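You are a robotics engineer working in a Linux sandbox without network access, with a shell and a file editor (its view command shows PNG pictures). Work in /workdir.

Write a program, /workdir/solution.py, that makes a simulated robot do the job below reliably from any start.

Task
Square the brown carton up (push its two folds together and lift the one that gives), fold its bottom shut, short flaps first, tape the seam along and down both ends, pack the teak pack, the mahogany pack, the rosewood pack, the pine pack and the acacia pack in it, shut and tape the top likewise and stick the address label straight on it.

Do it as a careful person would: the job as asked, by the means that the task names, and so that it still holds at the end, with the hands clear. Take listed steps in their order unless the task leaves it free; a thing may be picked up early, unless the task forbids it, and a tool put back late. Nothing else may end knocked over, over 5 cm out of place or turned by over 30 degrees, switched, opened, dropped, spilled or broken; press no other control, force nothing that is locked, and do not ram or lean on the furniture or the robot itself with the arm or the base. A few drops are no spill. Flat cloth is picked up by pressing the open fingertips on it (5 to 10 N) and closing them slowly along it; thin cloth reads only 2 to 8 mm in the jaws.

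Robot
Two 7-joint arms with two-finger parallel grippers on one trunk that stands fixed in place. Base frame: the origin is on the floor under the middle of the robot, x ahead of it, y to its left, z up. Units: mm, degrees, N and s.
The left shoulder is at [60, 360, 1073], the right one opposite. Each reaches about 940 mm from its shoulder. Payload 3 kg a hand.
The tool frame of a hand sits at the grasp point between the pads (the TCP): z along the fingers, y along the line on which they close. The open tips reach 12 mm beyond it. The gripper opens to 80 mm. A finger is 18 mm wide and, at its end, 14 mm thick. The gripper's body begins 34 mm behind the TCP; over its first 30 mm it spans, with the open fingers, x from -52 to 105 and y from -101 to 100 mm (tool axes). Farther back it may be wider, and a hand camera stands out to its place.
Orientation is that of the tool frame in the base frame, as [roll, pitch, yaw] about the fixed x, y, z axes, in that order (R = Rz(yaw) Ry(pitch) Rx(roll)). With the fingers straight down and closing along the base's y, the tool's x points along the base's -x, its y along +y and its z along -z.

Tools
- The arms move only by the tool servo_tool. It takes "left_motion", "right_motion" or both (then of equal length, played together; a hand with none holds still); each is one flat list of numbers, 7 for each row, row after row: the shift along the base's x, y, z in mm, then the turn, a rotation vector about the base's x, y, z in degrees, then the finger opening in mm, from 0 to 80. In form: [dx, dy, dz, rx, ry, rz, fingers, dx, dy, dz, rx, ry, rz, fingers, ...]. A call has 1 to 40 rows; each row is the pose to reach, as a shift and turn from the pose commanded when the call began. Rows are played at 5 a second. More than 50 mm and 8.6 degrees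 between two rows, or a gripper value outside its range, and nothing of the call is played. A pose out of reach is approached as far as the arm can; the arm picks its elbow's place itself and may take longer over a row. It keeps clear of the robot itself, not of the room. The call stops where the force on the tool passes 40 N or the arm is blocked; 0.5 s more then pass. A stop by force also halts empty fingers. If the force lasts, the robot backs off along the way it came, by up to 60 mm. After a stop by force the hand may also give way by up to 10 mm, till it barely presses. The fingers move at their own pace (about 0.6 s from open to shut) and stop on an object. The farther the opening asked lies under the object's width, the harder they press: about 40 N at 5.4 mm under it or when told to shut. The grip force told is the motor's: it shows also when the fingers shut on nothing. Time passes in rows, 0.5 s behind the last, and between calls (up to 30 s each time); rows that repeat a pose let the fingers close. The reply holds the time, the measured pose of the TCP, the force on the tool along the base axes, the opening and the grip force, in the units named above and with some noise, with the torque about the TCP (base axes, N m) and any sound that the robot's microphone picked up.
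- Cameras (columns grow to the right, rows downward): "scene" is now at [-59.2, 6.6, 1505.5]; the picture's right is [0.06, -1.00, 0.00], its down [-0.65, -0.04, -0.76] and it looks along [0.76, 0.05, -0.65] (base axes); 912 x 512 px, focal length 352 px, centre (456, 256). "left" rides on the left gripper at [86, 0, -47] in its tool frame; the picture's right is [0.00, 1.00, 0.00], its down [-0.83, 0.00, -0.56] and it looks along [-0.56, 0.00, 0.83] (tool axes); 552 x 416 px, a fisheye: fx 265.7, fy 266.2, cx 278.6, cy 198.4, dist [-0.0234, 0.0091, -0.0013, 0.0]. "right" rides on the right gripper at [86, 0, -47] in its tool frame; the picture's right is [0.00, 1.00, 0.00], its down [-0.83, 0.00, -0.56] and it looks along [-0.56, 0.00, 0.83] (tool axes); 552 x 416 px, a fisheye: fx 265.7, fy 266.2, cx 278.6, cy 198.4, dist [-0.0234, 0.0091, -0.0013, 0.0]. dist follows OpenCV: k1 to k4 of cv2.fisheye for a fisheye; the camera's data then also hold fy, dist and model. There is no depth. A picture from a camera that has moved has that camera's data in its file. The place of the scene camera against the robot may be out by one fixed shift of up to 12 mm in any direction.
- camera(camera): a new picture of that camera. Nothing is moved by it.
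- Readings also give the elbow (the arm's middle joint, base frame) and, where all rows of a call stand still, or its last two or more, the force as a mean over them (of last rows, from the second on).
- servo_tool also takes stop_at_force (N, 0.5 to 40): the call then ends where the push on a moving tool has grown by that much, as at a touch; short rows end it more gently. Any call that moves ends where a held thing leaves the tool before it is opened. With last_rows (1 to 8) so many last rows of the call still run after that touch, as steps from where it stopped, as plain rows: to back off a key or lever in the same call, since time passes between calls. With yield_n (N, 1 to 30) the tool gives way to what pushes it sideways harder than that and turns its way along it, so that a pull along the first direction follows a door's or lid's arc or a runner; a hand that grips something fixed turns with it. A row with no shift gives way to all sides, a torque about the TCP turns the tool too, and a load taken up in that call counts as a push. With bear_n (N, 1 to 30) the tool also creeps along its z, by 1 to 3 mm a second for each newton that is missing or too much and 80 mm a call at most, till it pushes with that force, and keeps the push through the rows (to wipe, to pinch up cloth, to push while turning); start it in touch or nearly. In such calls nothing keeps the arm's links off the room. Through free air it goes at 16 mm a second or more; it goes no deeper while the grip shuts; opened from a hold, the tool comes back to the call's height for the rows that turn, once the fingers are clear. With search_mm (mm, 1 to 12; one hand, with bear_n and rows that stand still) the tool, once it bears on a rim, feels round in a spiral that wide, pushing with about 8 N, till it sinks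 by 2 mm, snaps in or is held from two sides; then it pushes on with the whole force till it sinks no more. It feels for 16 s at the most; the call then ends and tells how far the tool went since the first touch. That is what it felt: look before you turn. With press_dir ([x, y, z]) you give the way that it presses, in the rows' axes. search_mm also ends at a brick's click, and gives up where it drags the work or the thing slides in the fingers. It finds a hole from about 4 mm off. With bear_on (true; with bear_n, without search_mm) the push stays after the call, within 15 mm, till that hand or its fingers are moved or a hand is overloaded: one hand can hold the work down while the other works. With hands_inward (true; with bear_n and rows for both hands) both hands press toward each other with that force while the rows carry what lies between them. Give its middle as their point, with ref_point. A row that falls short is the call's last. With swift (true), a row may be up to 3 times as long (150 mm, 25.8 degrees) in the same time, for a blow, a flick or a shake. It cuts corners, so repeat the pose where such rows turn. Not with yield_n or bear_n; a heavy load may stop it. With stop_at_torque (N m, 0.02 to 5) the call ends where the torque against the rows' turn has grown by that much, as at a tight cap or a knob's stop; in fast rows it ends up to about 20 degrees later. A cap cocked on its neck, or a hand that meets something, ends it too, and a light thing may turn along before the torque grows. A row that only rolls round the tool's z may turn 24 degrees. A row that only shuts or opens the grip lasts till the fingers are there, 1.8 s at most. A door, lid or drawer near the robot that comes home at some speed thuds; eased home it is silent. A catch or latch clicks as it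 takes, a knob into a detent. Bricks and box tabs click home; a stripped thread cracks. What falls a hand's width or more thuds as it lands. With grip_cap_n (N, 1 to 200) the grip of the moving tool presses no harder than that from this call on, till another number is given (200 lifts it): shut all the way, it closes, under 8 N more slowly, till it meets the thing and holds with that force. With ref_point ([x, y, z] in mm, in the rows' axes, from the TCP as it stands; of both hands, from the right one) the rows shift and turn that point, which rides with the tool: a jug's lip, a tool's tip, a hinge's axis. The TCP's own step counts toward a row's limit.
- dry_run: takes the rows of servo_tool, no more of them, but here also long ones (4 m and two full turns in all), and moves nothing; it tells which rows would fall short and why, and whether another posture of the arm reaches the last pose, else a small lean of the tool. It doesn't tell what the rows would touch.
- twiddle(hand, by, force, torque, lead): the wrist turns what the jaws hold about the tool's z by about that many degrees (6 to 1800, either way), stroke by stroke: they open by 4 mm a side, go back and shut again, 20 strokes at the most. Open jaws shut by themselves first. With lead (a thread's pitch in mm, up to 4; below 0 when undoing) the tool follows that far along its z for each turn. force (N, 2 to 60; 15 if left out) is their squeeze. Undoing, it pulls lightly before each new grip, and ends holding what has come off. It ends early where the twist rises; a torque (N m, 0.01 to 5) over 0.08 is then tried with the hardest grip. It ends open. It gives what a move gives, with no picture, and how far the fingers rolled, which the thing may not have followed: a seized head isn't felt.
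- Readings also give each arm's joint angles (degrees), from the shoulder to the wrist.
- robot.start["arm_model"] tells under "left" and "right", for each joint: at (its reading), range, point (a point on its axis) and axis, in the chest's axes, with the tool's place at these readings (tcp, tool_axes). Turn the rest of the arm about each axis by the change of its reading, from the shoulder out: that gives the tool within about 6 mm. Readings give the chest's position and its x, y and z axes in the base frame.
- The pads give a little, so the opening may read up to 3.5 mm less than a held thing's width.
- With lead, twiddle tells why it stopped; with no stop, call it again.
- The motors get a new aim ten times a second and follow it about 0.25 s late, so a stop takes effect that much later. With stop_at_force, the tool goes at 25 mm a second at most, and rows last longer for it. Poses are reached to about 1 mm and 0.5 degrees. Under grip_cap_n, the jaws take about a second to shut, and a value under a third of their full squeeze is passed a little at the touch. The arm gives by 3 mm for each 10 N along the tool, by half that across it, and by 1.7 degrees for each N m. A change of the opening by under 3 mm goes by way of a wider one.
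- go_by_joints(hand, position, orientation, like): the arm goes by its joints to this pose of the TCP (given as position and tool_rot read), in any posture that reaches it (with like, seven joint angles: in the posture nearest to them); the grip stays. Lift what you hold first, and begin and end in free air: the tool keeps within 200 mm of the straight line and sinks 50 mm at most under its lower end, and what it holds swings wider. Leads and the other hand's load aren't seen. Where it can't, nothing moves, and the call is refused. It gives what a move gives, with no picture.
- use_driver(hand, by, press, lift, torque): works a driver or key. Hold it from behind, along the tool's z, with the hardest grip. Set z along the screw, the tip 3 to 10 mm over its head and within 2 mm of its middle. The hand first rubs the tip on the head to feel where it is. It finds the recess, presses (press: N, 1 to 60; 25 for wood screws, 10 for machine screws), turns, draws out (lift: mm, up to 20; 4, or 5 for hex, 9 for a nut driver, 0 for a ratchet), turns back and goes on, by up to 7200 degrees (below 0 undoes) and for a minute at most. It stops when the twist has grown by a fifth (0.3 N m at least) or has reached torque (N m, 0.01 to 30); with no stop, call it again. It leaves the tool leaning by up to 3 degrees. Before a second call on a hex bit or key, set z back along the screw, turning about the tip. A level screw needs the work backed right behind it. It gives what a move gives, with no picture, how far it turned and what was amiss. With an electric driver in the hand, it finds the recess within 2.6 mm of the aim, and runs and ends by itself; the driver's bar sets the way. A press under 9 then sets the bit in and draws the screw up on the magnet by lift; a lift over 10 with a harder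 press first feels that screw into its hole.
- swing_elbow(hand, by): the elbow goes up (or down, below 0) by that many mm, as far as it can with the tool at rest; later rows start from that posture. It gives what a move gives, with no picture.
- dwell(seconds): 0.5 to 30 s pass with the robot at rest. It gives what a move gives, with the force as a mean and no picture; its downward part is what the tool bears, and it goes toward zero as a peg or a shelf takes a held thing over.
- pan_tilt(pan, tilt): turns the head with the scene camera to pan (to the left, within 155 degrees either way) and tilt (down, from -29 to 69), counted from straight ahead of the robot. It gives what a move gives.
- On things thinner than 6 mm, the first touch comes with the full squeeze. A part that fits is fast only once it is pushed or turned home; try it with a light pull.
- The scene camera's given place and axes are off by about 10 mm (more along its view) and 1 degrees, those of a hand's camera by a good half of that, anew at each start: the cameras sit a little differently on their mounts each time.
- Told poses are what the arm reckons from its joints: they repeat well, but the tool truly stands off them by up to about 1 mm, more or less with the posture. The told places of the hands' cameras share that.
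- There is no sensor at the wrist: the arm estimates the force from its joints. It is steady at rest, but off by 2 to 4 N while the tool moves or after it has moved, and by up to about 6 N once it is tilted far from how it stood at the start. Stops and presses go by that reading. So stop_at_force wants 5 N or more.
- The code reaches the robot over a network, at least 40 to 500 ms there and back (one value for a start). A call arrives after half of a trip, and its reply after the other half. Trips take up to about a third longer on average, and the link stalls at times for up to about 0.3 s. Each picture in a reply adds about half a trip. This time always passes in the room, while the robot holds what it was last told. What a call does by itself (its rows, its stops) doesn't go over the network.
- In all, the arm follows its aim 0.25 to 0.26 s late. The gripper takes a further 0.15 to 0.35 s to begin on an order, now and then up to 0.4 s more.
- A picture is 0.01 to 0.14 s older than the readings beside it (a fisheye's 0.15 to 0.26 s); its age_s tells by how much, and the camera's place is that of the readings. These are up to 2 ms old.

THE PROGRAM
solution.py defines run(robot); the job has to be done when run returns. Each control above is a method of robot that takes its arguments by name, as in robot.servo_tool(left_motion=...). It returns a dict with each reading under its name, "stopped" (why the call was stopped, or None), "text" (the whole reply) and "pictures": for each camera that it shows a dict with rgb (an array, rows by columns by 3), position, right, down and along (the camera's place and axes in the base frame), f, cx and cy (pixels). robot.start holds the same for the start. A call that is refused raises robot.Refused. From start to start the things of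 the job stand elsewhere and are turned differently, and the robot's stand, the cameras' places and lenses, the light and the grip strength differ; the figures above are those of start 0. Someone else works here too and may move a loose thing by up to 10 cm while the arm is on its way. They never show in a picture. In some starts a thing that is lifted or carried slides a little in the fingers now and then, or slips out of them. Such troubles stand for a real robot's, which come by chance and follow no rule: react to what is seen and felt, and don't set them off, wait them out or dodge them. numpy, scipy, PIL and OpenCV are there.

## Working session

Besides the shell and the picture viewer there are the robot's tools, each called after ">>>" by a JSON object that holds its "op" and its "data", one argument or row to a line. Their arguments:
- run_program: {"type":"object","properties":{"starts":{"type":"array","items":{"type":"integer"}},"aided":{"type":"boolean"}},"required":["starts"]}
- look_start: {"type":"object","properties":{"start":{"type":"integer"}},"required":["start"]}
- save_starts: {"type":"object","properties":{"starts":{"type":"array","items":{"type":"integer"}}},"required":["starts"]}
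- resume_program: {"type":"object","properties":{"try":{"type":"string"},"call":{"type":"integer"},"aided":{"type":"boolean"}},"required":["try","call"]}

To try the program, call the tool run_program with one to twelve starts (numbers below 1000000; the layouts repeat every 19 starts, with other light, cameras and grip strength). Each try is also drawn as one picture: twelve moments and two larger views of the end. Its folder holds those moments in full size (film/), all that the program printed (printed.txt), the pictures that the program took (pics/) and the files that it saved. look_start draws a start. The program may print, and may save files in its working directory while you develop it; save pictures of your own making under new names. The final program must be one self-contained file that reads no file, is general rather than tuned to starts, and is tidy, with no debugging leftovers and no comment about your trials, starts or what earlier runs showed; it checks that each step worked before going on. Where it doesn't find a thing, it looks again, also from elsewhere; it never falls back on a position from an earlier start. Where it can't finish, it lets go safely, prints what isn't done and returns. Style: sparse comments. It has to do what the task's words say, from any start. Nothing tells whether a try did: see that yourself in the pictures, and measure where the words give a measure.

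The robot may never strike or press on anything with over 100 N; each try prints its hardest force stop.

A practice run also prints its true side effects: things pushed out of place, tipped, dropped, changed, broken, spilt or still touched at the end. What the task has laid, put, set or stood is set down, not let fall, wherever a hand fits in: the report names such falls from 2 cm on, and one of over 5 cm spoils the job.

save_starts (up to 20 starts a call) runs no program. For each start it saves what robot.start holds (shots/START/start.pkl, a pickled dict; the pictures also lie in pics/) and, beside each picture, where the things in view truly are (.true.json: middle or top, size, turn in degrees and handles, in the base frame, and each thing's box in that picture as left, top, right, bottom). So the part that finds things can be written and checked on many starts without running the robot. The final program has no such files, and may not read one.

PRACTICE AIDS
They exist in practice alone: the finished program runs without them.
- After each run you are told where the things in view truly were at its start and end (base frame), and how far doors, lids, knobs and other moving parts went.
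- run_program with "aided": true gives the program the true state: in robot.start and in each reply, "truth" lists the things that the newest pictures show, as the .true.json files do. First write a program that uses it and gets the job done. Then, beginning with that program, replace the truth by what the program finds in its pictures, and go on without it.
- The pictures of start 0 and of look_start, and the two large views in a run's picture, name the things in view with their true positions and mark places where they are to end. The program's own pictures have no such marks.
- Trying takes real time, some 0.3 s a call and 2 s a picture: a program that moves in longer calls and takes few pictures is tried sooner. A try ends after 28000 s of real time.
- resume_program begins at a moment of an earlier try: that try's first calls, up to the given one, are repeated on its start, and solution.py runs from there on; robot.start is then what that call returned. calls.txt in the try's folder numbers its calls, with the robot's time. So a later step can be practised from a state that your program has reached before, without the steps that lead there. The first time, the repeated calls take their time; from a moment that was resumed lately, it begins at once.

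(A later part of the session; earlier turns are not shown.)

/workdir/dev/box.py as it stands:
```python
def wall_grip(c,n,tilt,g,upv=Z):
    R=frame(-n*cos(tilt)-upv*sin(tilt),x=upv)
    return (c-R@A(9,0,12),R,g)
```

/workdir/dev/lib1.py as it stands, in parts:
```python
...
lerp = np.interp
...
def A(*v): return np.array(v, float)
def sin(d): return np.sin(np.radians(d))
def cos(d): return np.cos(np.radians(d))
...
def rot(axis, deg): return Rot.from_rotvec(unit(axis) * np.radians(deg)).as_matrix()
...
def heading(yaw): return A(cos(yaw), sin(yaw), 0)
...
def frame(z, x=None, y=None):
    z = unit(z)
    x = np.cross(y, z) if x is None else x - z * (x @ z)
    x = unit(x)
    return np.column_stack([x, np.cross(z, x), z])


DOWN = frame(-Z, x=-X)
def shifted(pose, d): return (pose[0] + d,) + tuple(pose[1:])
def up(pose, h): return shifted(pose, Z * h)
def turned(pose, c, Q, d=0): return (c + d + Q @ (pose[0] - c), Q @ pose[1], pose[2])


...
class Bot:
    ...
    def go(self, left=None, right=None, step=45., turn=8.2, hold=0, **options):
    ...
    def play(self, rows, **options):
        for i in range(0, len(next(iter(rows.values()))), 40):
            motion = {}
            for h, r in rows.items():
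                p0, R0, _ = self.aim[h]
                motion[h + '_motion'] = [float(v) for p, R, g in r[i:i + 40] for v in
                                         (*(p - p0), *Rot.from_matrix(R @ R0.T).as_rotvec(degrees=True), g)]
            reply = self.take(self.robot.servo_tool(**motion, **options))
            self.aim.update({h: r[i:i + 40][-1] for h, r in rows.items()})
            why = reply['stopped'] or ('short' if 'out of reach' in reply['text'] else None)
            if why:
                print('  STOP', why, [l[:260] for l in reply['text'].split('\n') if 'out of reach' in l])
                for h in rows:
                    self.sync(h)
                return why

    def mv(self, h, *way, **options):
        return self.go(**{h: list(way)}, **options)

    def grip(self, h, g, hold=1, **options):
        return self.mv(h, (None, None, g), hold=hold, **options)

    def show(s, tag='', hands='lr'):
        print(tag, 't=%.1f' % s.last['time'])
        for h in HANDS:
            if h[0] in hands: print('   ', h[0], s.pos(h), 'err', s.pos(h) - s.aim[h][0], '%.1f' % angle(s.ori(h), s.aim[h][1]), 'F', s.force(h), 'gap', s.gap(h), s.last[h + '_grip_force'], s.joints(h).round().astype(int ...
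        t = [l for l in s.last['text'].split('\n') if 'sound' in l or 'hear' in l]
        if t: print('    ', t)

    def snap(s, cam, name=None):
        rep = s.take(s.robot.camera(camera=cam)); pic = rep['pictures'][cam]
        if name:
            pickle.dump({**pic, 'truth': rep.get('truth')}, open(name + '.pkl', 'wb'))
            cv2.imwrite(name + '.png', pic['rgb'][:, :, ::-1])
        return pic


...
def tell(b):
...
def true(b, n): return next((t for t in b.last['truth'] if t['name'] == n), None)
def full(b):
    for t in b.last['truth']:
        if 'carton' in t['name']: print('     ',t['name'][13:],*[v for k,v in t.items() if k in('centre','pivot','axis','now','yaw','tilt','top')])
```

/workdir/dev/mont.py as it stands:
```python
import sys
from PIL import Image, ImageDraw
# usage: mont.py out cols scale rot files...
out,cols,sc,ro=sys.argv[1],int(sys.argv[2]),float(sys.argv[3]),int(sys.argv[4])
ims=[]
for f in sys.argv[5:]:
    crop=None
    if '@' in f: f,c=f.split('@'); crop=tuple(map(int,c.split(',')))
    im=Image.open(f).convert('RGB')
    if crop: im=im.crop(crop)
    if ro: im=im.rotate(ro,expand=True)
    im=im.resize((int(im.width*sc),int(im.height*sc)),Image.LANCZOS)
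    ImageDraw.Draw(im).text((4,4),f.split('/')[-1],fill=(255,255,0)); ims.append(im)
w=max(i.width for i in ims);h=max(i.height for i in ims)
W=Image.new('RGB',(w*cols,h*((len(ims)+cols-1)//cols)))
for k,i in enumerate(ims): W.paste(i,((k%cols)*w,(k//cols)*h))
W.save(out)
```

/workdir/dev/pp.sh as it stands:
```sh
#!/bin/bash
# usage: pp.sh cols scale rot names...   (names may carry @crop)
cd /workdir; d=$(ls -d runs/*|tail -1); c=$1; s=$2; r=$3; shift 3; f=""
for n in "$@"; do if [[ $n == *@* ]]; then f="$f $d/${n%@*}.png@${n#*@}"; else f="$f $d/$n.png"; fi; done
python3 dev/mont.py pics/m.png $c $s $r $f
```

>>> {"op": "resume_program", "data": {
  "try": "013_start10",
  "call": 25,
  "aided": true
}}

```text
start 10: the program ran to its end; ended at 65 s after 9 calls; force stops 0; side effects: none; picture: runs/018_start10/film.png
truly, at the start (base frame, mm): brown carton middle [659.0, 54.0, 742.0], turned -85.0 degrees; teak pack middle [621.0, 258.0, 754.0], turned 57.0 degrees; brown carton inside top [615.0, 50.0, 828.0], turned -85.0 degrees; mahogany pack middle [859.0, 233.0, 754.0], turned 117.0 degrees; rosewood pack middle [889.0, 369.0, 754.0], turned 131.0 degrees; pine pack middle [882.0, -46.0, 754.0], turned 58.0 degrees; acacia pack middle [605.0, 427.0, 754.0], turned 75.0 degrees; address label middle [688.0, -508.0, 815.0], turned -82.0 degrees; brown carton back bottom flap middle [580.0, -123.0, 752.0], turned to 0.0 degrees (shut 90.0, open 0.0); brown carton right bottom flap middle [587.0, -158.0, 745.0], turned to -0.0 degrees (shut 90.0, open 0.0); brown carton back wall middle [673.0, -115.0, 752.0], turned to 178.0 degrees (shut 90.0, open 0.0); brown carton back top flap middle [767.0, -108.0, 752.0], turned to 0.0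 degrees (shut 90.0, open 0.0); brown carton front bottom flap middle [566.0, 46.0, 742.0], turned to 0.0 degrees (shut 90.0, open 0.0); brown carton left bottom flap middle [567.0, 82.0, 749.0], turned to 0.0 degrees (shut 90.0, open 0.0); brown carton left wall middle [656.0, 89.0, 749.0], turned to 2.0 degrees (shut 90.0, open 0.0); red tape gun middle [807.0, -302.0, 769.0], turned 20.0 degrees
truly, at the end (base frame, mm): brown carton middle [592.0, -105.0, 876.0], turned -85.0 degrees; teak pack middle [621.0, 258.0, 754.0], turned 57.0 degrees; mahogany pack middle [859.0, 233.0, 754.0], turned 117.0 degrees; rosewood pack middle [889.0, 369.0, 754.0], turned 131.0 degrees; pine pack middle [882.0, -46.0, 754.0], turned 58.0 degrees; acacia pack middle [605.0, 427.0, 754.0], turned 75.0 degrees; address label middle [688.0, -508.0, 815.0], turned -82.0 degrees; brown carton left wall middle [669.0, 23.0, 876.0], turned to 89.7 degrees (shut 90.0, open 0.0); brown carton right wall middle [689.0, -219.0, 876.0], turned to 89.7 degrees (shut 90.0, open 0.0); brown carton right top flap middle [689.0, -219.0, 787.0], turned to -0.0 degrees (shut 90.0, open 0.0); brown carton left top flap middle [669.0, 23.0, 787.0], turned to 0.0 degrees (shut 90.0, open 0.0); brown carton left bottom flap middle [669.0, 23.0, 966.0], turned to 0.0 degrees (shut 90.0, open 0.0); brown carton right bottom flap middle [689.0, -219.0, 966.0], turned to -0.0 degrees (shut 90.0, open 0.0); red tape gun middle [807.0, -302.0, 769.0], turned 20.0 degrees; brown carton back wall middle [765.0, -91.0, 876.0], turned to 90.3 degrees (shut 90.0, open 0.0); brown carton back top flap middle [766.0, -91.0, 783.0], turned to -0.2 degrees (shut 90.0, open 0.0)
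truly, parts that move: brown carton back bottom flap turns from 90 (shut) to 0 (open) degrees: 0 at the start, 0 to 0 on the way, 0 at the end; brown carton right bottom flap turns from 90 (shut) to 0 (open) degrees: -0 at the start, -0 to -0 on the way, -0 at the end; brown carton back wall turns from 90 (shut) to 0 (open) degrees: 178 at the start, 89.5 to 178 on the way, 90.3 at the end; brown carton back top flap turns from 90 (shut) to 0 (open) degrees: 0 at the start, -0.2 to 0 on the way, -0.2 at the end; brown carton front bottom flap turns from 90 (shut) to 0 (open) degrees: 0 at the start, 0 to 0 on the way, 0 at the end; brown carton left bottom flap turns from 90 (shut) to 0 (open) degrees: 0 at the start, 0 to 0 on the way, 0 at the end; brown carton left wall turns from 90 (shut) to 0 (open) degrees: 2 at the start, 2 to 90.5 on the way, 89.7 at the end; brown carton right wall turns from 90 (shut) to 0 (open) degrees: 79.8 at the start, 79.8 to 90.5 on the way, 89.7 at the end
near t=55.7
    l [662.9  55.5 881. ] err [0.1 0.5 0.5] 0.1 F [0.6 0.6 1.6] gap 20.0 0.0 [ -48   89   76  110   99   13 -103] [494.  57. -54.]
    r [ 689.3 -249.   880. ] err [-0.2  1.2 -0.5] 0.1 F [-0.5 -1.   4.9] gap 20.0 0.0 [-23  43  17 110  93  76 -63] [519.  80. -42.]
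squeeze t=57.5
    l [666.6  41.8 880.8] err [1.9 8.8 0.3] 0.7 F [ 0.9 17.9  3.1] gap 19.2 0.1 [ -43   82   72  109  105   19 -103] [501.  55. -54.]
    r [ 688.5 -235.6  880.9] err [ 0.9 -7.3  0.4] 0.6 F [ -2.3 -17.1   6.7] gap 21.1 1.8 [-22  42  18 111  95  74 -64] [515.  79. -42.]
    T: C [674.0, -84.0, 742.0] yaw -85.0 tilt 0; left wall 85
rolled t=61.4
    l [722.6  43.9 890.1] err [ 1.4  7.7 -0.3] 0.3 F [-0.1 12.9  2.2] gap 20.0 0.2 [-18  53  43  95  55  37  58] [587.  62.  72.]
    r [ 744.9 -231.8  888.7] err [ 0.9 -6.7 -1.7] 0.3 F [ -1.5 -13.2   2.7] gap 20.0 0.4 [-10  49   8  83  60  76  51] [624.  89.  67.]
    T: C [594.0, -106.0, 887.0] yaw -86.0 tilt 88; in [679.0, -100.0, 935.0] -86.0; left wall 90
down t=63.4
    l [723.3  43.7 874.1] err [2.1 7.5 0.2] 0.3 F [ 0.2 13.5  2.6] gap 20.0 0.1 [-17  55  43  94  54  37  57] [590.  62.  71.]
    r [ 745.8 -231.6  874.9] err [ 1.8 -6.5  1. ] 0.4 F [ -2.  -11.1   7.7] gap 20.0 0.2 [-10  50   9  83  60  76  50] [627.  89.  67.]
       [592.0, -105.0, 876.0] -85.0 90
      inside [679.0, -98.0, 921.0] -85.0
      left wall [669.0, 23.0, 876.0] [0.0, 0.0, 1.0] [753.0, 28.0, 876.0] 89.7
      right wall [689.0, -219.0, 876.0] [0.0, 0.0, 1.0] [604.0, -225.0, 876.0] 89.7
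      right top flap [689.0, -219.0, 787.0] [1.0, 0.08, 0.0] [689.0, -219.0, 830.0] -0.0
      left top flap [669.0, 23.0, 787.0] [-1.0, -0.08, 0.0] [669.0, 23.0, 830.0] 0.0
      left bottom flap [669.0, 23.0, 966.0] [1.0, 0.08, 0.0] [669.0, 23.0, 923.0] 0.0
      right bottom flap [689.0, -219.0, 966.0] [-1.0, -0.08, 0.0] [689.0, -219.0, 923.0] -0.0
      back wall [765.0, -91.0, 876.0] [0.0, 0.0, 1.0] [774.0, -211.0, 876.0] 90.3
```

```bash
cd /workdir; d=$(ls -d runs/*|tail -1); head -14 $d/printed.txt; C=@200,50,750,420; dev/pp.sh 3 1 0 a$C b$C c$C
```

```text
near t=55.7
    l [662.9  55.5 881. ] err [0.1 0.5 0.5] 0.1 F [0.6 0.6 1.6] gap 20.0 0.0 [ -48   89   76  110   99   13 -103] [494.  57. -54.]
    r [ 689.3 -249.   880. ] err [-0.2  1.2 -0.5] 0.1 F [-0.5 -1.   4.9] gap 20.0 0.0 [-23  43  17 110  93  76 -63] [519.  80. -42.]
squeeze t=57.5
    l [666.6  41.8 880.8] err [1.9 8.8 0.3] 0.7 F [ 0.9 17.9  3.1] gap 19.2 0.1 [ -43   82   72  109  105   19 -103] [501.  55. -54.]
    r [ 688.5 -235.6  880.9] err [ 0.9 -7.3  0.4] 0.6 F [ -2.3 -17.1   6.7] gap 21.1 1.8 [-22  42  18 111  95  74 -64] [515.  79. -42.]
    T: C [674.0, -84.0, 742.0] yaw -85.0 tilt 0; left wall 85
rolled t=61.4
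    l [722.6  43.9 890.1] err [ 1.4  7.7 -0.3] 0.3 F [-0.1 12.9  2.2] gap 20.0 0.2 [-18  53  43  95  55  37  58] [587.  62.  72.]
    r [ 744.9 -231.8  888.7] err [ 0.9 -6.7 -1.7] 0.3 F [ -1.5 -13.2   2.7] gap 20.0 0.4 [-10  49   8  83  60  76  51] [624.  89.  67.]
    T: C [594.0, -106.0, 887.0] yaw -86.0 tilt 88; in [679.0, -100.0, 935.0] -86.0; left wall 90
down t=63.4
    l [723.3  43.7 874.1] err [2.1 7.5 0.2] 0.3 F [ 0.2 13.5  2.6] gap 20.0 0.1 [-17  55  43  94  54  37  57] [590.  62.  71.]
    r [ 745.8 -231.6  874.9] err [ 1.8 -6.5  1. ] 0.4 F [ -2.  -11.1   7.7] gap 20.0 0.2 [-10  50   9  83  60  76  50] [627.  89.  67.]
```

View /workdir/pics/m.png

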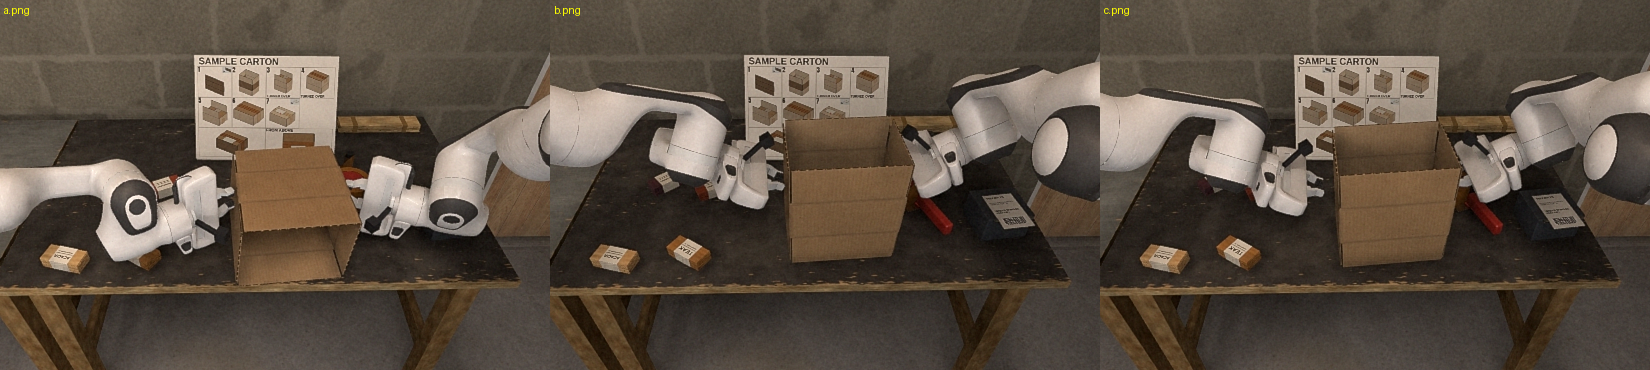

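```bash
cd /workdir/dev; sed -i "s/'out of reach' in reply/'as far as the arm can' in reply/; s/if 'out of reach' in l\]/if 'as far as the arm can' in l]/" lib1.py
cat >> box.py <<'EOF'
def flap_pose(c,n,half,a,h,off=26):
    x=np.cross(n,Z); x=x*np.sign(-x[0])
    return (c+n*(half-a+54)-x*off+Z*(h+12),frame(-Z,x=x),80)
def arc(th):
    if th<=90:
        d=lerp(th,[0,90],[56,45]); return d*sin(th)-1.75*cos(th), d*cos(th)+1.75*sin(th)
    return 45, 1.75/sin(th)-31*np.tan(np.radians(th-90))
EOF
cat > e11.py <<'EOF'
def run(robot):
    b=Bot(robot)
    c=A(679,-98,923); e=rot(Z,5)@Y
    def both(P,**k): b.go(left=[flap_pose(c,e,121.5,*p) for p in P],right=[flap_pose(c,-e,121.5,*p) for p in P],**k)
    b.go(left=shifted(b.aim['left'],e*40+Z*30),right=shifted(b.aim['right'],-e*40+Z*30))
    both([(-50,70),(-25,56)]); b.show('ready'); b.snap('scene','a'); tell(b)
    both([arc(t) for t in range(0,46,5)],hold=1); b.show(45); b.snap('scene','b'); tell(b)
    both([arc(t) for t in range(50,91,5)],hold=1); b.show(90); b.snap('scene','c'); tell(b)
    for top in (90,110,125,135):
        both([arc(t) for t in range(90,top+1,5)],hold=1); b.show(top); b.snap('scene'); tell(b)
        both([(45,0),(42,20),(35,50)],step=10,hold=1); b.snap('scene','r%d'%top); tell(b)
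EOF
cat lib1.py box.py e11.py > ../solution.py
```

```text
(no output)
```

>>> {"op": "resume_program", "data": {
  "try": "018_start10",
  "call": 34,
  "aided": true
}}

```text
start 10: the program ran to its end; ended at 98 s after 23 calls; force stops 0; side effects: none; picture: runs/019_start10/film.png
truly, at the start (base frame, mm): brown carton middle [659.0, 54.0, 742.0], turned -85.0 degrees; teak pack middle [621.0, 258.0, 754.0], turned 57.0 degrees; brown carton inside top [615.0, 50.0, 828.0], turned -85.0 degrees; mahogany pack middle [859.0, 233.0, 754.0], turned 117.0 degrees; rosewood pack middle [889.0, 369.0, 754.0], turned 131.0 degrees; pine pack middle [882.0, -46.0, 754.0], turned 58.0 degrees; acacia pack middle [605.0, 427.0, 754.0], turned 75.0 degrees; address label middle [688.0, -508.0, 815.0], turned -82.0 degrees; brown carton back bottom flap middle [580.0, -123.0, 752.0], turned to 0.0 degrees (shut 90.0, open 0.0); brown carton right bottom flap middle [587.0, -158.0, 745.0], turned to -0.0 degrees (shut 90.0, open 0.0); brown carton back wall middle [673.0, -115.0, 752.0], turned to 178.0 degrees (shut 90.0, open 0.0); brown carton back top flap middle [767.0, -108.0, 752.0], turned to 0.0 degrees (shut 90.0, open 0.0); brown carton front bottom flap middle [566.0, 46.0, 742.0], turned to 0.0 degrees (shut 90.0, open 0.0); brown carton left bottom flap middle [567.0, 82.0, 749.0], turned to 0.0 degrees (shut 90.0, open 0.0); brown carton left wall middle [656.0, 89.0, 749.0], turned to 2.0 degrees (shut 90.0, open 0.0); red tape gun middle [807.0, -302.0, 769.0], turned 20.0 degrees
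truly, at the end (base frame, mm): brown carton middle [593.0, -105.0, 876.0], turned -85.0 degrees; teak pack middle [621.0, 258.0, 754.0], turned 57.0 degrees; brown carton inside top [679.0, -97.0, 921.0], turned -85.0 degrees; mahogany pack middle [859.0, 233.0, 754.0], turned 117.0 degrees; rosewood pack middle [889.0, 369.0, 754.0], turned 131.0 degrees; pine pack middle [882.0, -46.0, 754.0], turned 58.0 degrees; acacia pack middle [605.0, 427.0, 754.0], turned 75.0 degrees; address label middle [688.0, -508.0, 815.0], turned -82.0 degrees; brown carton left bottom flap middle [672.0, -17.0, 937.0], turned to 71.0 degrees (shut 90.0, open 0.0); brown carton right bottom flap middle [686.0, -178.0, 937.0], turned to 71.3 degrees (shut 90.0, open 0.0); brown carton left wall middle [669.0, 24.0, 876.0], turned to 89.7 degrees (shut 90.0, open 0.0); brown carton right wall middle [690.0, -219.0, 876.0], turned to 89.7 degrees (shut 90.0, open 0.0); brown carton back bottom flap middle [766.0, -91.0, 970.0], turned to 0.0 degrees (shut 90.0, open 0.0); brown carton front bottom flap middle [593.0, -105.0, 970.0], turned to 0.1 degrees (shut 90.0, open 0.0); brown carton back wall middle [766.0, -91.0, 876.0], turned to 90.3 degrees (shut 90.0, open 0.0); brown carton right top flap middle [690.0, -219.0, 787.0], turned to -0.0 degrees (shut 90.0, open 0.0)
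truly, parts that move: brown carton back bottom flap turns from 90 (shut) to 0 (open) degrees: 0 at the start, 0 to 0 on the way, 0 at the end; brown carton right bottom flap turns from 90 (shut) to 0 (open) degrees: -0 at the start, -0 to 131.5 on the way, 71.3 at the end; brown carton back wall turns from 90 (shut) to 0 (open) degrees: 178 at the start, 89.5 to 178 on the way, 90.3 at the end; brown carton back top flap turns from 90 (shut) to 0 (open) degrees: 0 at the start, -0.2 to 0.1 on the way, -0.2 at the end; brown carton front bottom flap turns from 90 (shut) to 0 (open) degrees: 0 at the start, 0 to 0.1 on the way, 0.1 at the end; brown carton left bottom flap turns from 90 (shut) to 0 (open) degrees: 0 at the start, 0 to 131.8 on the way, 71 at the end; brown carton left wall turns from 90 (shut) to 0 (open) degrees: 2 at the start, 2 to 90.5 on the way, 89.7 at the end; brown carton right wall turns from 90 (shut) to 0 (open) degrees: 79.8 at the start, 79.8 to 90.5 on the way, 89.7 at the end
-105.0, 876.0] yaw -85.0 tilt 90; in [679.0, -98.0, 921.0] -85.0; left B 42; left wall 90; right B 42
90 t=76.3
    l [693.   30.9 940.5] err [-0.5 -3.4  3.8] 0.9 F [ 1.4 -3.5  5.2] gap 80.1 0.0 [  8  39  25  85 -18  59  42] [627.  81.  32.]
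    r [ 716.  -222.7  939.3] err [-0.3  3.   2.5] 0.9 F [-0.6  3.6  8.3] gap 80.1 0.3 [10 29  1 98  0 53  6] [586.  77.   6.]
    T: C [592.0, -105.0, 876.0] yaw -85.0 tilt 90; in [679.0, -98.0, 921.0] -85.0; left B 85; left wall 90; right B 87
90 t=77.7
    l [693.   30.9 940.3] err [-0.5 -3.4  3.5] 0.9 F [ 2.  -2.5  4.2] gap 80.1 0.0 [  8  39  25  85 -18  59  42] [627.  81.  32.]
    r [ 716.  -222.8  939.2] err [-0.3  2.9  2.5] 0.8 F [0.1 2.8 7.4] gap 80.1 0.0 [10 29  1 98  0 53  6] [586.  77.   6.]
    T: C [592.0, -105.0, 876.0] yaw -85.0 tilt 90; in [679.0, -98.0, 921.0] -85.0; left B 85; left wall 90; right B 87
    T: C [592.0, -105.0, 876.0] yaw -85.0 tilt 90; in [679.0, -98.0, 921.0] -85.0; left B 46; left wall 90; right B 47
110 t=82.8
    l [693.5  33.1 928.3] err [-0.  -1.2  2.7] 0.8 F [-1.7 -1.2  7. ] gap 80.1 0.1 [  8  40  24  86 -17  58  42] [626.  80.  32.]
    r [ 716.6 -225.1  929.2] err [0.3 0.6 3.6] 0.7 F [-0.5  0.7  8.5] gap 80.1 0.0 [10 30  1 98  0 52  6] [585.  76.   6.]
    T: C [593.0, -105.0, 876.0] yaw -85.0 tilt 90; in [679.0, -98.0, 921.0] -85.0; left B 104; left wall 90; right B 103
    T: C [592.0, -105.0, 876.0] yaw -85.0 tilt 90; in [679.0, -98.0, 921.0] -85.0; left B 54; left wall 90; right B 54
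125 t=88.6
    l [693.3  33.5 918.5] err [-0.2 -0.8  3.1] 0.8 F [0.9 0.  8.8] gap 79.8 0.0 [  8  41  25  86 -19  57  43] [625.  79.  33.]
    r [ 716.5 -226.3  917.7] err [ 0.2 -0.6  2.3] 0.6 F [-1.3 -0.5  6. ] gap 79.8 0.0 [10 31  1 98  0 51  6] [584.  75.   6.]
    T: C [593.0, -105.0, 876.0] yaw -85.0 tilt 90; in [679.0, -98.0, 921.0] -85.0; left B 120; left wall 90; right B 122
    T: C [592.0, -105.0, 876.0] yaw -85.0 tilt 90; in [679.0, -98.0, 921.0] -85.0; left B 63; left wall 90; right B 64
135 t=95.0
    l [693.6  33.7 908.9] err [ 0.1 -0.6  2.4] 0.7 F [ 0.7 -2.3  6.6] gap 80.1 0.1 [  9  41  24  86 -18  56  42] [624.  78.  32.]
    r [ 716.5 -225.4  909.4] err [0.2 0.3 2.9] 0.6 F [-1.7 -0.8  7.6] gap 80.1 0.0 [10 31  2 99  0 50  6] [584.  74.   6.]
    T: C [593.0, -105.0, 876.0] yaw -85.0 tilt 90; in [680.0, -98.0, 921.0] -85.0; left B 132; left wall 90; right B 132
    T: C [593.0, -105.0, 876.0] yaw -85.0 tilt 90; in [679.0, -97.0, 921.0] -85.0; left B 71; left wall 90; right B 71
```

```bash
cd /workdir; d=$(ls -d runs/*|tail -1); cat $d/printed.txt | cut -c1-130; C=@200,30,750,400; dev/pp.sh 3 1 0 a$C b$C c$C r90$C r110$C r135$C
```

```text
ready t=70.1
    l [686.9 103.4 991.1] err [-0.5 -0.6  0.1] 0.2 F [ 0.5 -0.4  2.3] gap 80.1 0.1 [  2  29  24  93 -13  61  35] [602.  84.  27.]
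    r [ 722.2 -295.4  992.2] err [-0.2  0.1  1.2] 0.2 F [-0.1 -0.1  2.6] gap 80.1 0.0 [ 6 24 -1 96  0 59  0] [591.  83.   0.]
    T: C [592.0, -105.0, 876.0] yaw -85.0 tilt 90; in [679.0, -98.0, 921.0] -85.0; left wall 90
45 t=73.3
    l [692.6  43.8 976.4] err [-0.  -1.   4.5] 0.9 F [0.1 0.2 8.7] gap 79.8 0.1 [  6  36  26  85 -16  62  41] [626.  85.  32.]
    r [ 717.  -235.6  976.7] err [-0.2  0.6  4.8] 0.9 F [-1.5  0.9  6.6] gap 79.8 0.0 [10 26  1 97  0 57  5] [590.  81.   5.]
    T: C [593.0, -105.0, 876.0] yaw -85.0 tilt 90; in [679.0, -98.0, 921.0] -85.0; left B 42; left wall 90; right B 42
90 t=76.3
    l [693.   30.9 940.5] err [-0.5 -3.4  3.8] 0.9 F [ 1.4 -3.5  5.2] gap 80.1 0.0 [  8  39  25  85 -18  59  42] [627.  81.  32.]
    r [ 716.  -222.7  939.3] err [-0.3  3.   2.5] 0.9 F [-0.6  3.6  8.3] gap 80.1 0.3 [10 29  1 98  0 53  6] [586.  77.   6.]
    T: C [592.0, -105.0, 876.0] yaw -85.0 tilt 90; in [679.0, -98.0, 921.0] -85.0; left B 85; left wall 90; right B 87
90 t=77.7
    l [693.   30.9 940.3] err [-0.5 -3.4  3.5] 0.9 F [ 2.  -2.5  4.2] gap 80.1 0.0 [  8  39  25  85 -18  59  42] [627.  81.  32.]
    r [ 716.  -222.8  939.2] err [-0.3  2.9  2.5] 0.8 F [0.1 2.8 7.4] gap 80.1 0.0 [10 29  1 98  0 53  6] [586.  77.   6.]
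    T: C [592.0, -105.0, 876.0] yaw -85.0 tilt 90; in [679.0, -98.0, 921.0] -85.0; left B 85; left wall 90; right B 87
    T: C [592.0, -105.0, 876.0] yaw -85.0 tilt 90; in [679.0, -98.0, 921.0] -85.0; left B 46; left wall 90; right B 47
110 t=82.8
    l [693.5  33.1 928.3] err [-0.  -1.2  2.7] 0.8 F [-1.7 -1.2  7. ] gap 80.1 0.1 [  8  40  24  86 -17  58  42] [626.  80.  32.]
    r [ 716.6 -225.1  929.2] err [0.3 0.6 3.6] 0.7 F [-0.5  0.7  8.5] gap 80.1 0.0 [10 30  1 98  0 52  6] [585.  76.   6.]
    T: C [593.0, -105.0, 876.0] yaw -85.0 tilt 90; in [679.0, -98.0, 921.0] -85.0; left B 104; left wall 90; right B 103
    T: C [592.0, -105.0, 876.0] yaw -85.0 tilt 90; in [679.0, -98.0, 921.0] -85.0; left B 54; left wall 90; right B 54
125 t=88.6
    l [693.3  33.5 918.5] err [-0.2 -0.8  3.1] 0.8 F [0.9 0.  8.8] gap 79.8 0.0 [  8  41  25  86 -19  57  43] [625.  79.  33.]
    r [ 716.5 -226.3  917.7] err [ 0.2 -0.6  2.3] 0.6 F [-1.3 -0.5  6. ] gap 79.8 0.0 [10 31  1 98  0 51  6] [584.  75.   6.]
    T: C [593.0, -105.0, 876.0] yaw -85.0 tilt 90; in [679.0, -98.0, 921.0] -85.0; left B 120; left wall 90; right B 122
    T: C [592.0, -105.0, 876.0] yaw -85.0 tilt 90; in [679.0, -98.0, 921.0] -85.0; left B 63; left wall 90; right B 64
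135 t=95.0
    l [693.6  33.7 908.9] err [ 0.1 -0.6  2.4] 0.7 F [ 0.7 -2.3  6.6] gap 80.1 0.1 [  9  41  24  86 -18  56  42] [624.  78.  32.]
    r [ 716.5 -225.4  909.4] err [0.2 0.3 2.9] 0.6 F [-1.7 -0.8  7.6] gap 80.1 0.0 [10 31  2 99  0 50  6] [584.  74.   6.]
    T: C [593.0, -105.0, 876.0] yaw -85.0 tilt 90; in [680.0, -98.0, 921.0] -85.0; left B 132; left wall 90; right B 132
    T: C [593.0, -105.0, 876.0] yaw -85.0 tilt 90; in [679.0, -97.0, 921.0] -85.0; left B 71; left wall 90; right B 71
```

View /workdir/pics/m.png

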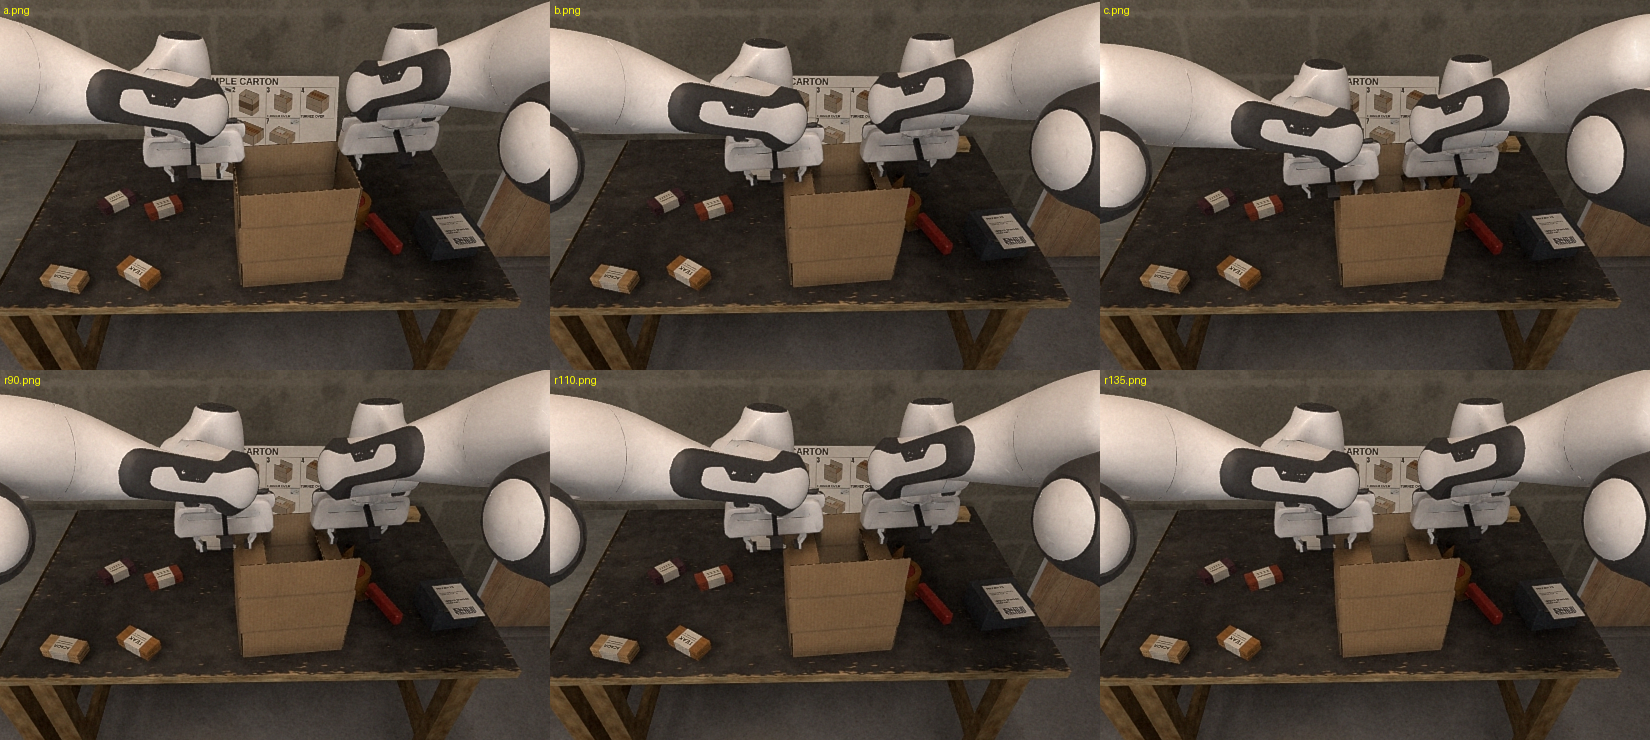

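```bash
cd /workdir/dev; tail -6 ../runs/019_start10/calls.txt; cat >> box.py <<'EOF'
def boxpose(b):
    t=true(b,'brown carton inside'); return A(*t['top']),t['yaw']
EOF
cat > e12.py <<'EOF'
def run(robot):
    b=Bot(robot)
    c=A(679,-98,923); e=rot(Z,5)@Y
    def both(P,**k): b.go(left=[flap_pose(c,e,121.5,*p) for p in P],right=[flap_pose(c,-e,121.5,*p) for p in P],**k)
    both([(42,20),(45,0),(45,-25)],step=10)
    for a in (42,36,30,25):
        both([(a,-36)],step=4,hold=1); b.show(a); b.snap('scene'); tell(b)
        both([(45,-20),(45,0),(42,35)],step=12,hold=1); b.snap('scene','r%d'%a); tell(b)
        if a>25: both([(45,0),(45,-28)],step=12)
EOF
cat lib1.py box.py e12.py > ../solution.py
```

```text
52 91.5 s servo_tool
53 91.7 s camera
54 95.0 s servo_tool
55 95.1 s camera
56 98.1 s servo_tool
57 98.3 s camera
```

>>> {"op": "resume_program", "data": {
  "try": "019_start10",
  "call": 57,
  "aided": true
}}

```text
start 10: the program ran to its end; ended at 126 s after 20 calls; force stops 0; side effects: none; picture: runs/020_start10/film.png
truly, at the start (base frame, mm): brown carton middle [659.0, 54.0, 742.0], turned -85.0 degrees; teak pack middle [621.0, 258.0, 754.0], turned 57.0 degrees; brown carton inside top [615.0, 50.0, 828.0], turned -85.0 degrees; mahogany pack middle [859.0, 233.0, 754.0], turned 117.0 degrees; rosewood pack middle [889.0, 369.0, 754.0], turned 131.0 degrees; pine pack middle [882.0, -46.0, 754.0], turned 58.0 degrees; acacia pack middle [605.0, 427.0, 754.0], turned 75.0 degrees; address label middle [688.0, -508.0, 815.0], turned -82.0 degrees; brown carton back bottom flap middle [580.0, -123.0, 752.0], turned to 0.0 degrees (shut 90.0, open 0.0); brown carton right bottom flap middle [587.0, -158.0, 745.0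], turned to -0.0 degrees (shut 90.0, open 0.0); brown carton back wall middle [673.0, -115.0, 752.0], turned to 178.0 degrees (shut 90.0, open 0.0); brown carton back top flap middle [767.0, -108.0, 752.0], turned to 0.0 degrees (shut 90.0, open 0.0); brown carton front bottom flap middle [566.0, 46.0, 742.0], turned to 0.0 degrees (shut 90.0, open 0.0); brown carton left bottom flap middle [567.0, 82.0, 749.0], turned to 0.0 degrees (shut 90.0, open 0.0); brown carton left wall middle [656.0, 89.0, 749.0], turned to 2.0 degrees (shut 90.0, open 0.0); red tape gun middle [807.0, -302.0, 769.0], turned 20.0 degrees
truly, at the end (base frame, mm): brown carton middle [593.0, -105.0, 876.0], turned -84.0 degrees; teak pack middle [621.0, 258.0, 754.0], turned 57.0 degrees; brown carton inside top [679.0, -96.0, 921.0], turned -84.0 degrees; mahogany pack middle [859.0, 233.0, 754.0], turned 117.0 degrees; rosewood pack middle [889.0, 369.0, 754.0], turned 131.0 degrees; pine pack middle [882.0, -46.0, 754.0], turned 58.0 degrees; acacia pack middle [605.0, 427.0, 754.0], turned 75.0 degrees; address label middle [688.0, -508.0, 815.0], turned -82.0 degrees; brown carton right bottom flap middle [688.0, -176.0, 920.0], turned to 94.1 degrees (shut 90.0, open 0.0); brown carton left bottom flap middle [671.0, -19.0, 921.0], turned to 93.0 degrees (shut 90.0, open 0.0); brown carton right wall middle [692.0, -219.0, 876.0], turned to 89.0 degrees (shut 90.0, open 0.0); brown carton left wall middle [667.0, 24.0, 876.0], turned to 89.0 degrees (shut 90.0, open 0.0); brown carton back bottom flap middle [766.0, -90.0, 970.0], turned to 0.0 degrees (shut 90.0, open 0.0); brown carton back wall middle [766.0, -90.0, 876.0], turned to 91.0 degrees (shut 90.0, open 0.0); brown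 carton front bottom flap middle [593.0, -105.0, 970.0], turned to 0.1 degrees (shut 90.0, open 0.0); brown carton right top flap middle [692.0, -219.0, 787.0], turned to -0.0 degrees (shut 90.0, open 0.0)
truly, parts that move: brown carton back bottom flap turns from 90 (shut) to 0 (open) degrees: 0 at the start, 0 to 0 on the way, 0 at the end; brown carton right bottom flap turns from 90 (shut) to 0 (open) degrees: -0 at the start, -0 to 164 on the way, 94.1 at the end; brown carton back wall turns from 90 (shut) to 0 (open) degrees: 178 at the start, 89.9 to 178 on the way, 91 at the end; brown carton back top flap turns from 90 (shut) to 0 (open) degrees: 0 at the start, -0.2 to 0 on the way, -0.2 at the end; brown carton front bottom flap turns from 90 (shut) to 0 (open) degrees: 0 at the start, 0 to 0.1 on the way, 0.1 at the end; brown carton left bottom flap turns from 90 (shut) to 0 (open) degrees: 0 at the start, 0 to 161.5 on the way, 93 at the end; brown carton left wall turns from 90 (shut) to 0 (open) degrees: 2 at the start, 2 to 90.1 on the way, 89 at the end; brown carton right wall turns from 90 (shut) to 0 (open) degrees: 89.7 at the start, 89 to 90.1 on the way, 89 at the end
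42 t=102.6
    l [692.8  35.8 900.2] err [-0.5 -1.5  1.2] 0.5 F [-0.8 -2.6  3. ] gap 80.1 0.1 [  8  42  24  86 -19  56  42] [623.  78.  32.]
    r [ 716.4 -227.1  899.5] err [-0.1  1.6  0.5] 0.2 F [-2.8  3.   4.3] gap 80.1 0.0 [10 32  1 99 -1 49  7] [583.  73.   6.]
    T: C [592.0, -105.0, 876.0] yaw -85.0 tilt 90; left B 142; left wall 90; right B 143
    T: C [592.0, -104.0, 876.0] yaw -85.0 tilt 90; left B 79; left wall 89; right B 79
36 t=109.0
    l [692.8  41.7 900.3] err [ 0.1 -1.5  1.3] 0.4 F [ 1.8 -3.5  3.7] gap 80.1 0.1 [  8  41  23  87 -18  55  41] [621.  78.  31.]
    r [ 717.1 -233.5  899.8] err [0.  1.2 0.8] 0.2 F [0.4 3.  6.5] gap 80.1 0.2 [10 32  1 99 -1 49  6] [582.  73.   6.]
    T: C [592.0, -104.0, 876.0] yaw -85.0 tilt 90; left B 148; left wall 89; right B 150
    T: C [592.0, -104.0, 876.0] yaw -84.0 tilt 90; left B 84; left wall 89; right B 85
30 t=115.7
    l [692.1  47.2 898.7] err [-0.1 -2.  -0.3] 0.4 F [-0.2 -4.8  1.5] gap 80.1 0.2 [  7  41  24  88 -19  55  41] [618.  77.  31.]
    r [ 717.3 -238.2  898.4] err [-0.3  2.5 -0.6] 0.3 F [-0.7  4.   2.1] gap 80.1 0.5 [11 32  0 99  0 49  5] [582.  73.   5.]
    T: C [592.0, -104.0, 876.0] yaw -85.0 tilt 90; left B 155; left wall 89; right B 156
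    T: C [593.0, -105.0, 876.0] yaw -84.0 tilt 90; left B 89; left wall 89; right B 89
25 t=122.5
    l [691.3  52.3 898.4] err [-0.5 -1.9 -0.6] 0.4 F [-0.6 -4.1  1.5] gap 80.1 0.0 [  8  40  23  89 -18  55  40] [616.  77.  31.]
    r [ 718.  -243.3  897.8] err [-0.   2.4 -1.2] 0.2 F [-1.3  6.1  1.3] gap 80.1 0.5 [10 32  0 99  0 49  5] [581.  73.   5.]
    T: C [593.0, -104.0, 877.0] yaw -84.0 tilt 90; left B 162; left wall 89; right B 164
    T: C [593.0, -105.0, 876.0] yaw -84.0 tilt 90; left B 93; left wall 89; right B 94
```

```bash
cd /workdir/dev
cat >> box.py <<'EOF'
def long_pose(c,n,th,d=58,pre=0,tilt=30,g=60):
    R=frame(-Z*cos(tilt)-n*sin(tilt),x=n)
    along=Z*cos(th)-n*sin(th); m=n*cos(th)+Z*sin(th)
    return (c+n*87+along*d+m*(1.75+9*abs(R[:,0]@m)-pre)-R[:,2]*12,R,g)
def hold_pose(c,s,at,h,tilt=35):
    R=frame(-Z*cos(tilt)-s*sin(tilt),x=s)
    return (c+s*at+Z*h-R@A(9,0,12),R,80)
EOF
cat > e13.py <<'EOF'
def run(robot):
    b=Bot(robot)
    c=A(679,-97,926.5); e=rot(Z,5)@Y; f=rot(Z,5)@X
    b.go(left=[up(b.aim['left'],70),(A(560,250,1080),DOWN)],right=[up(b.aim['right'],70),(A(600,-330,1080),DOWN)])
    P=(c-f*87+Z*68,frame(-Z,x=e),40)
    b.go(left=[up(P,60),P]); b.grip('left',0); b.show('pinch','l')
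    P=(P[0]+Z,P[1],0); tgt=A(665,-90,926.5)
    b.go(left=[turned(P,c,rot(Z,-95*t),(tgt-c)*t) for t in np.linspace(0,1,20)],hold=1); b.show('yawed','l'); b.snap('scene','a'); tell(b)
    b.grip('left',40); b.mv('left',up(b.aim['left'],50)); b.snap('scene','b'); tell(b)
    c,yaw=boxpose(b); c[2]=926.5; n=heading(yaw-90); n*=np.sign(n[1]); print(c,n)
    def both(P,**k): b.go(left=[long_pose(c,n,*p) for p in P],right=[long_pose(c,-n,*p) for p in P],**k)
    both([(0,130,-50),(0,58,-25),(0,58,-5)]); b.show('ready')
    for a,z in ((0,15),(20,30),(35,60),(65,90)):
        both([(t,58,1) for t in range(a,z+1,5)],hold=1); b.show(z); b.snap('scene','l%d'%z); tell(b)
    both([(90,58,6)],hold=2); b.show('press'); b.snap('scene'); tell(b)
    both([(t,58,-3) for t in range(85,29,-8)]+[(30,130,-40)]); b.snap('scene','r'); tell(b); full(b)
EOF
cat lib1.py box.py e13.py > ../solution.py
```

```text
(no output)
```

>>> {"op": "resume_program", "data": {
  "try": "019_start10",
  "call": 57,
  "aided": true
}}

```text
start 10: the program ran to its end; ended at 128 s after 21 calls; force stops 5, the hardest at 62 N; side effects: sample carton back bottom is still touched; sample carton front bottom is still touched; picture: runs/021_start10/film.png
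truly, at the start (base frame, mm): brown carton middle [659.0, 54.0, 742.0], turned -85.0 degrees; teak pack middle [621.0, 258.0, 754.0], turned 57.0 degrees; brown carton inside top [615.0, 50.0, 828.0], turned -85.0 degrees; mahogany pack middle [859.0, 233.0, 754.0], turned 117.0 degrees; rosewood pack middle [889.0, 369.0, 754.0], turned 131.0 degrees; pine pack middle [882.0, -46.0, 754.0], turned 58.0 degrees; acacia pack middle [605.0, 427.0, 754.0], turned 75.0 degrees; address label middle [688.0, -508.0, 815.0], turned -82.0 degrees; brown carton back bottom flap middle [580.0, -123.0, 752.0], turned to 0.0 degrees (shut 90.0, open 0.0); brown carton right bottom flap middle [587.0, -158.0, 745.0], turned to -0.0 degrees (shut 90.0, open 0.0); brown carton back wall middle [673.0, -115.0, 752.0], turned to 178.0 degrees (shut 90.0, open 0.0); brown carton back top flap middle [767.0, -108.0, 752.0], turned to 0.0 degrees (shut 90.0, open 0.0); brown carton front bottom flap middle [566.0, 46.0, 742.0], turned to 0.0 degrees (shut 90.0, open 0.0); brown carton left bottom flap middle [567.0, 82.0, 749.0], turned to 0.0 degrees (shut 90.0, open 0.0); brown carton left wall middle [656.0, 89.0, 749.0], turned to 2.0 degrees (shut 90.0, open 0.0); red tape gun middle [807.0, -302.0, 769.0], turned 20.0 degrees
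truly, at the end (base frame, mm): brown carton middle [678.0, -5.0, 876.0], turned 179.0 degrees; teak pack middle [621.0, 258.0, 754.0], turned 57.0 degrees; brown carton inside top [677.0, -92.0, 921.0], turned 179.0 degrees; mahogany pack middle [859.0, 233.0, 754.0], turned 117.0 degrees; rosewood pack middle [889.0, 369.0, 754.0], turned 131.0 degrees; acacia pack middle [605.0, 427.0, 754.0], turned 75.0 degrees; address label middle [688.0, -508.0, 815.0], turned -82.0 degrees; brown carton front bottom flap middle [678.0, -10.0, 970.0], turned to 6.6 degrees (shut 90.0, open 0.0); brown carton back bottom flap middle [675.0, -174.0, 970.0], turned to 6.7 degrees (shut 90.0, open 0.0); brown carton back wall middle [675.0, -179.0, 876.0], turned to 90.3 degrees (shut 90.0, open 0.0); brown carton left bottom flap middle [758.0, -93.0, 937.0], turned to 71.0 degrees (shut 90.0, open 0.0); brown carton right bottom flap middle [596.0, -91.0, 937.0], turned to 71.3 degrees (shut 90.0, open 0.0); brown carton left wall middle [798.0, -94.0, 876.0], turned to 89.7 degrees (shut 90.0, open 0.0); brown carton right wall middle [555.0, -90.0, 876.0], turned to 89.7 degrees (shut 90.0, open 0.0); brown carton front top flap middle [678.0, -6.0, 783.0], turned to 0.7 degrees (shut 90.0, open 0.0); brown carton back top flap middle [675.0, -178.0, 783.0], turned to 0.8 degrees (shut 90.0, open 0.0)
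truly, parts that move: brown carton back bottom flap turns from 90 (shut) to 0 (open) degrees: 0 at the start, 0 to 7.5 on the way, 6.7 at the end; brown carton right bottom flap turns from 90 (shut) to 0 (open) degrees: -0 at the start, -0 to 71.4 on the way, 71.3 at the end; brown carton back wall turns from 90 (shut) to 0 (open) degrees: 178 at the start, 90.1 to 178 on the way, 90.3 at the end; brown carton back top flap turns from 90 (shut) to 0 (open) degrees: 0 at the start, -0.7 to 1.4 on the way, 0.8 at the end; brown carton front bottom flap turns from 90 (shut) to 0 (open) degrees: 0 at the start, -0.1 to 7.5 on the way, 6.6 at the end; brown carton left bottom flap turns from 90 (shut) to 0 (open) degrees: 0 at the start, 0 to 71.2 on the way, 71 at the end; brown carton left wall turns from 90 (shut) to 0 (open) degrees: 2 at the start, 2 to 89.9 on the way, 89.7 at the end; brown carton right wall turns from 90 (shut) to 0 (open) degrees: 89.7 at the start, 87.6 to 89.9 on the way, 89.7 at the end
 876.0] yaw 180.0 tilt 90; back B 7; back T 1; front B 7; in [667.0, -89.0, 921.0] 180.0; left B 71; left wall 90; right B 71
  STOP stopped in row 2 (left hand): the force on the tool passed its limit at 45 N (the readings are from after the stop); the commanded pose is now the measured one []
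90 t=124.8
    l [680.    8.5 992. ] err [0. 0. 0.] 0.0 F [-0.2  8.6  1.6] gap 65.3 1.3 [-14  37  47  97   0  44 -67] [591.  70. -74.]
    r [ 676.7 -181.4  993.5] err [0. 0. 0.] 0.0 F [ 0.5 -4.4  1.8] gap 60.8 1.3 [   7   19    4  108   35   52 -101] [541.  73. -89.]
    T: C [671.0, -4.0, 879.0] yaw 179.0 tilt 91; back B 7; back T 1; front B 7; front T -1; in [669.0, -91.0, 922.0] 179.0; left B 71; left wall 90; right B 71
  STOP stopped in row 2 (left hand): the force on the tool passed its limit at 62 N (the readings are from after the stop); the commanded pose is now the measured one []
press t=126.1
    l [680.1   0.8 986.9] err [0. 0. 0.] 0.0 F [0.6 0.9 4. ] gap 65.3 0.4 [-13  38  46  96   0  43 -66] [593.  70. -74.]
    r [ 678.8 -190.1  988.5] err [0. 0. 0.] 0.0 F [-2.4 -4.8  2.3] gap 60.1 0.0 [   6   19    4  108   35   52 -102] [540.  72. -90.]
    T: C [674.0, -5.0, 876.0] yaw 179.0 tilt 90; back B 7; back T 1; front B 7; in [673.0, -91.0, 921.0] 179.0; left B 71; left wall 90; right B 71
  STOP stopped in row 2 (right hand): the force on the tool passed its limit at 43 N (the readings are from after the stop); the commanded pose is now the measured one []
    T: C [678.0, -5.0, 876.0] yaw 179.0 tilt 90; back B 7; back T 1; front B 7; front T 1; in [677.0, -92.0, 921.0] 179.0; left B 71; left wall 90; right B 71
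       [678.0, -5.0, 876.0] 179.0 90
      inside [677.0, -92.0, 921.0] 179.0
      front bottom flap [678.0, -10.0, 970.0] [1.0, -0.01, 0.0] [678.0, -5.0, 927.0] 6.6
      back bottom flap [675.0, -174.0, 970.0] [-1.0, 0.01, 0.0] [675.0, -179.0, 927.0] 6.7
      back wall [675.0, -179.0, 876.0] [0.0, 0.0, 1.0] [555.0, -175.0, 876.0] 90.3
      left bottom flap [758.0, -93.0, 937.0] [-0.02, -1.0, 0.0] [798.0, -94.0, 923.0] 71.0
      right bottom flap [596.0, -91.0, 937.0] [0.02, 1.0, 0.0] [555.0, -90.0, 923.0] 71.3
      left wall [798.0, -94.0, 876.0] [0.0, 0.0, 1.0] [795.0, -179.0, 876.0] 89.7
      right wall [555.0, -90.0, 876.0] [0.0, 0.0, 1.0] [558.0, -5.0, 876.0] 89.7
      front top flap [678.0, -6.0, 783.0] [-1.0, 0.01, 0.0] [678.0, -5.0, 826.0] 0.7
      back top flap [675.0, -178.0, 783.0] [1.0, -0.01, 0.0] [675.0, -179.0, 826.0] 0.8
```

```bash
cd /workdir; d=$(ls -d runs/*|tail -1); head -14 $d/printed.txt | cut -c1-150; C=@200,30,750,400; dev/pp.sh 3 1 0 a$C b$C l15$C l60$C l90$C r$C
```

```text
pinch t=107.0
    l [ 592.6 -104.4  994.7] err [0.3 0.2 0.2] 0.5 F [0.1 0.9 1.6] gap 3.4 21.8 [ 14  38  36  83 -23  67 -32] [634.  89. -44.]
yawed t=111.8
    l [665.6  -3.  995.6] err [ 0.6 -0.   0.1] 0.4 F [ 1.  -0.8  0.8] gap 3.4 21.6 [  -6   43   50   83  -34   70 -131] [ 630.   87. -149.]
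    T: C [665.0, -2.0, 877.0] yaw -180.0 tilt 90; front T 1; in [666.0, -89.0, 921.0] -180.0; left B 71; left wall 88; right B 71
    T: C [665.0, -1.0, 876.0] yaw -180.0 tilt 90; front T 1; in [666.0, -88.0, 921.0] -180.0; left B 71; left wall 88; right B 71
[666.  -88.  926.5] [-0.  1.  0.]
ready t=118.7
    l [666.3  20.1 995. ] err [0.3 0.6 0.1] 0.5 F [ 0.3 -1.8  1.6] gap 60.3 0.0 [-18  34  49 102   2  42 -68] [573.  68. -76.]
    r [ 665.7 -195.1  994.4] err [-0.3  0.4 -0.5] 0.2 F [-2.  -0.5  3.3] gap 60.1 0.1 [   4   17    6  111   36   53 -103] [531.  74. -91.]
15 t=120.4
    l [668.9   5.7 996.1] err [2.9 8.8 1.3] 0.4 F [-1.7 17.6  4.9] gap 60.3 0.3 [-16  36  48 100   2  42 -67] [580.  68. -75.]
    r [ 668.  -181.9  995.6] err [ 2.  -9.   0.8] 0.5 F [ -2.2 -17.3   2.4] gap 60.1 0.3 [   4   17    6  110   35   52 -101] [534.  73. -90.]
    T: C [663.0, -1.0, 876.0] yaw 180.0 tilt 90; back B 8; back T 1; front B 8; front T 1; in [662.0, -88.0, 921.0] 180.0; left B 71; left wall 90; ri
```

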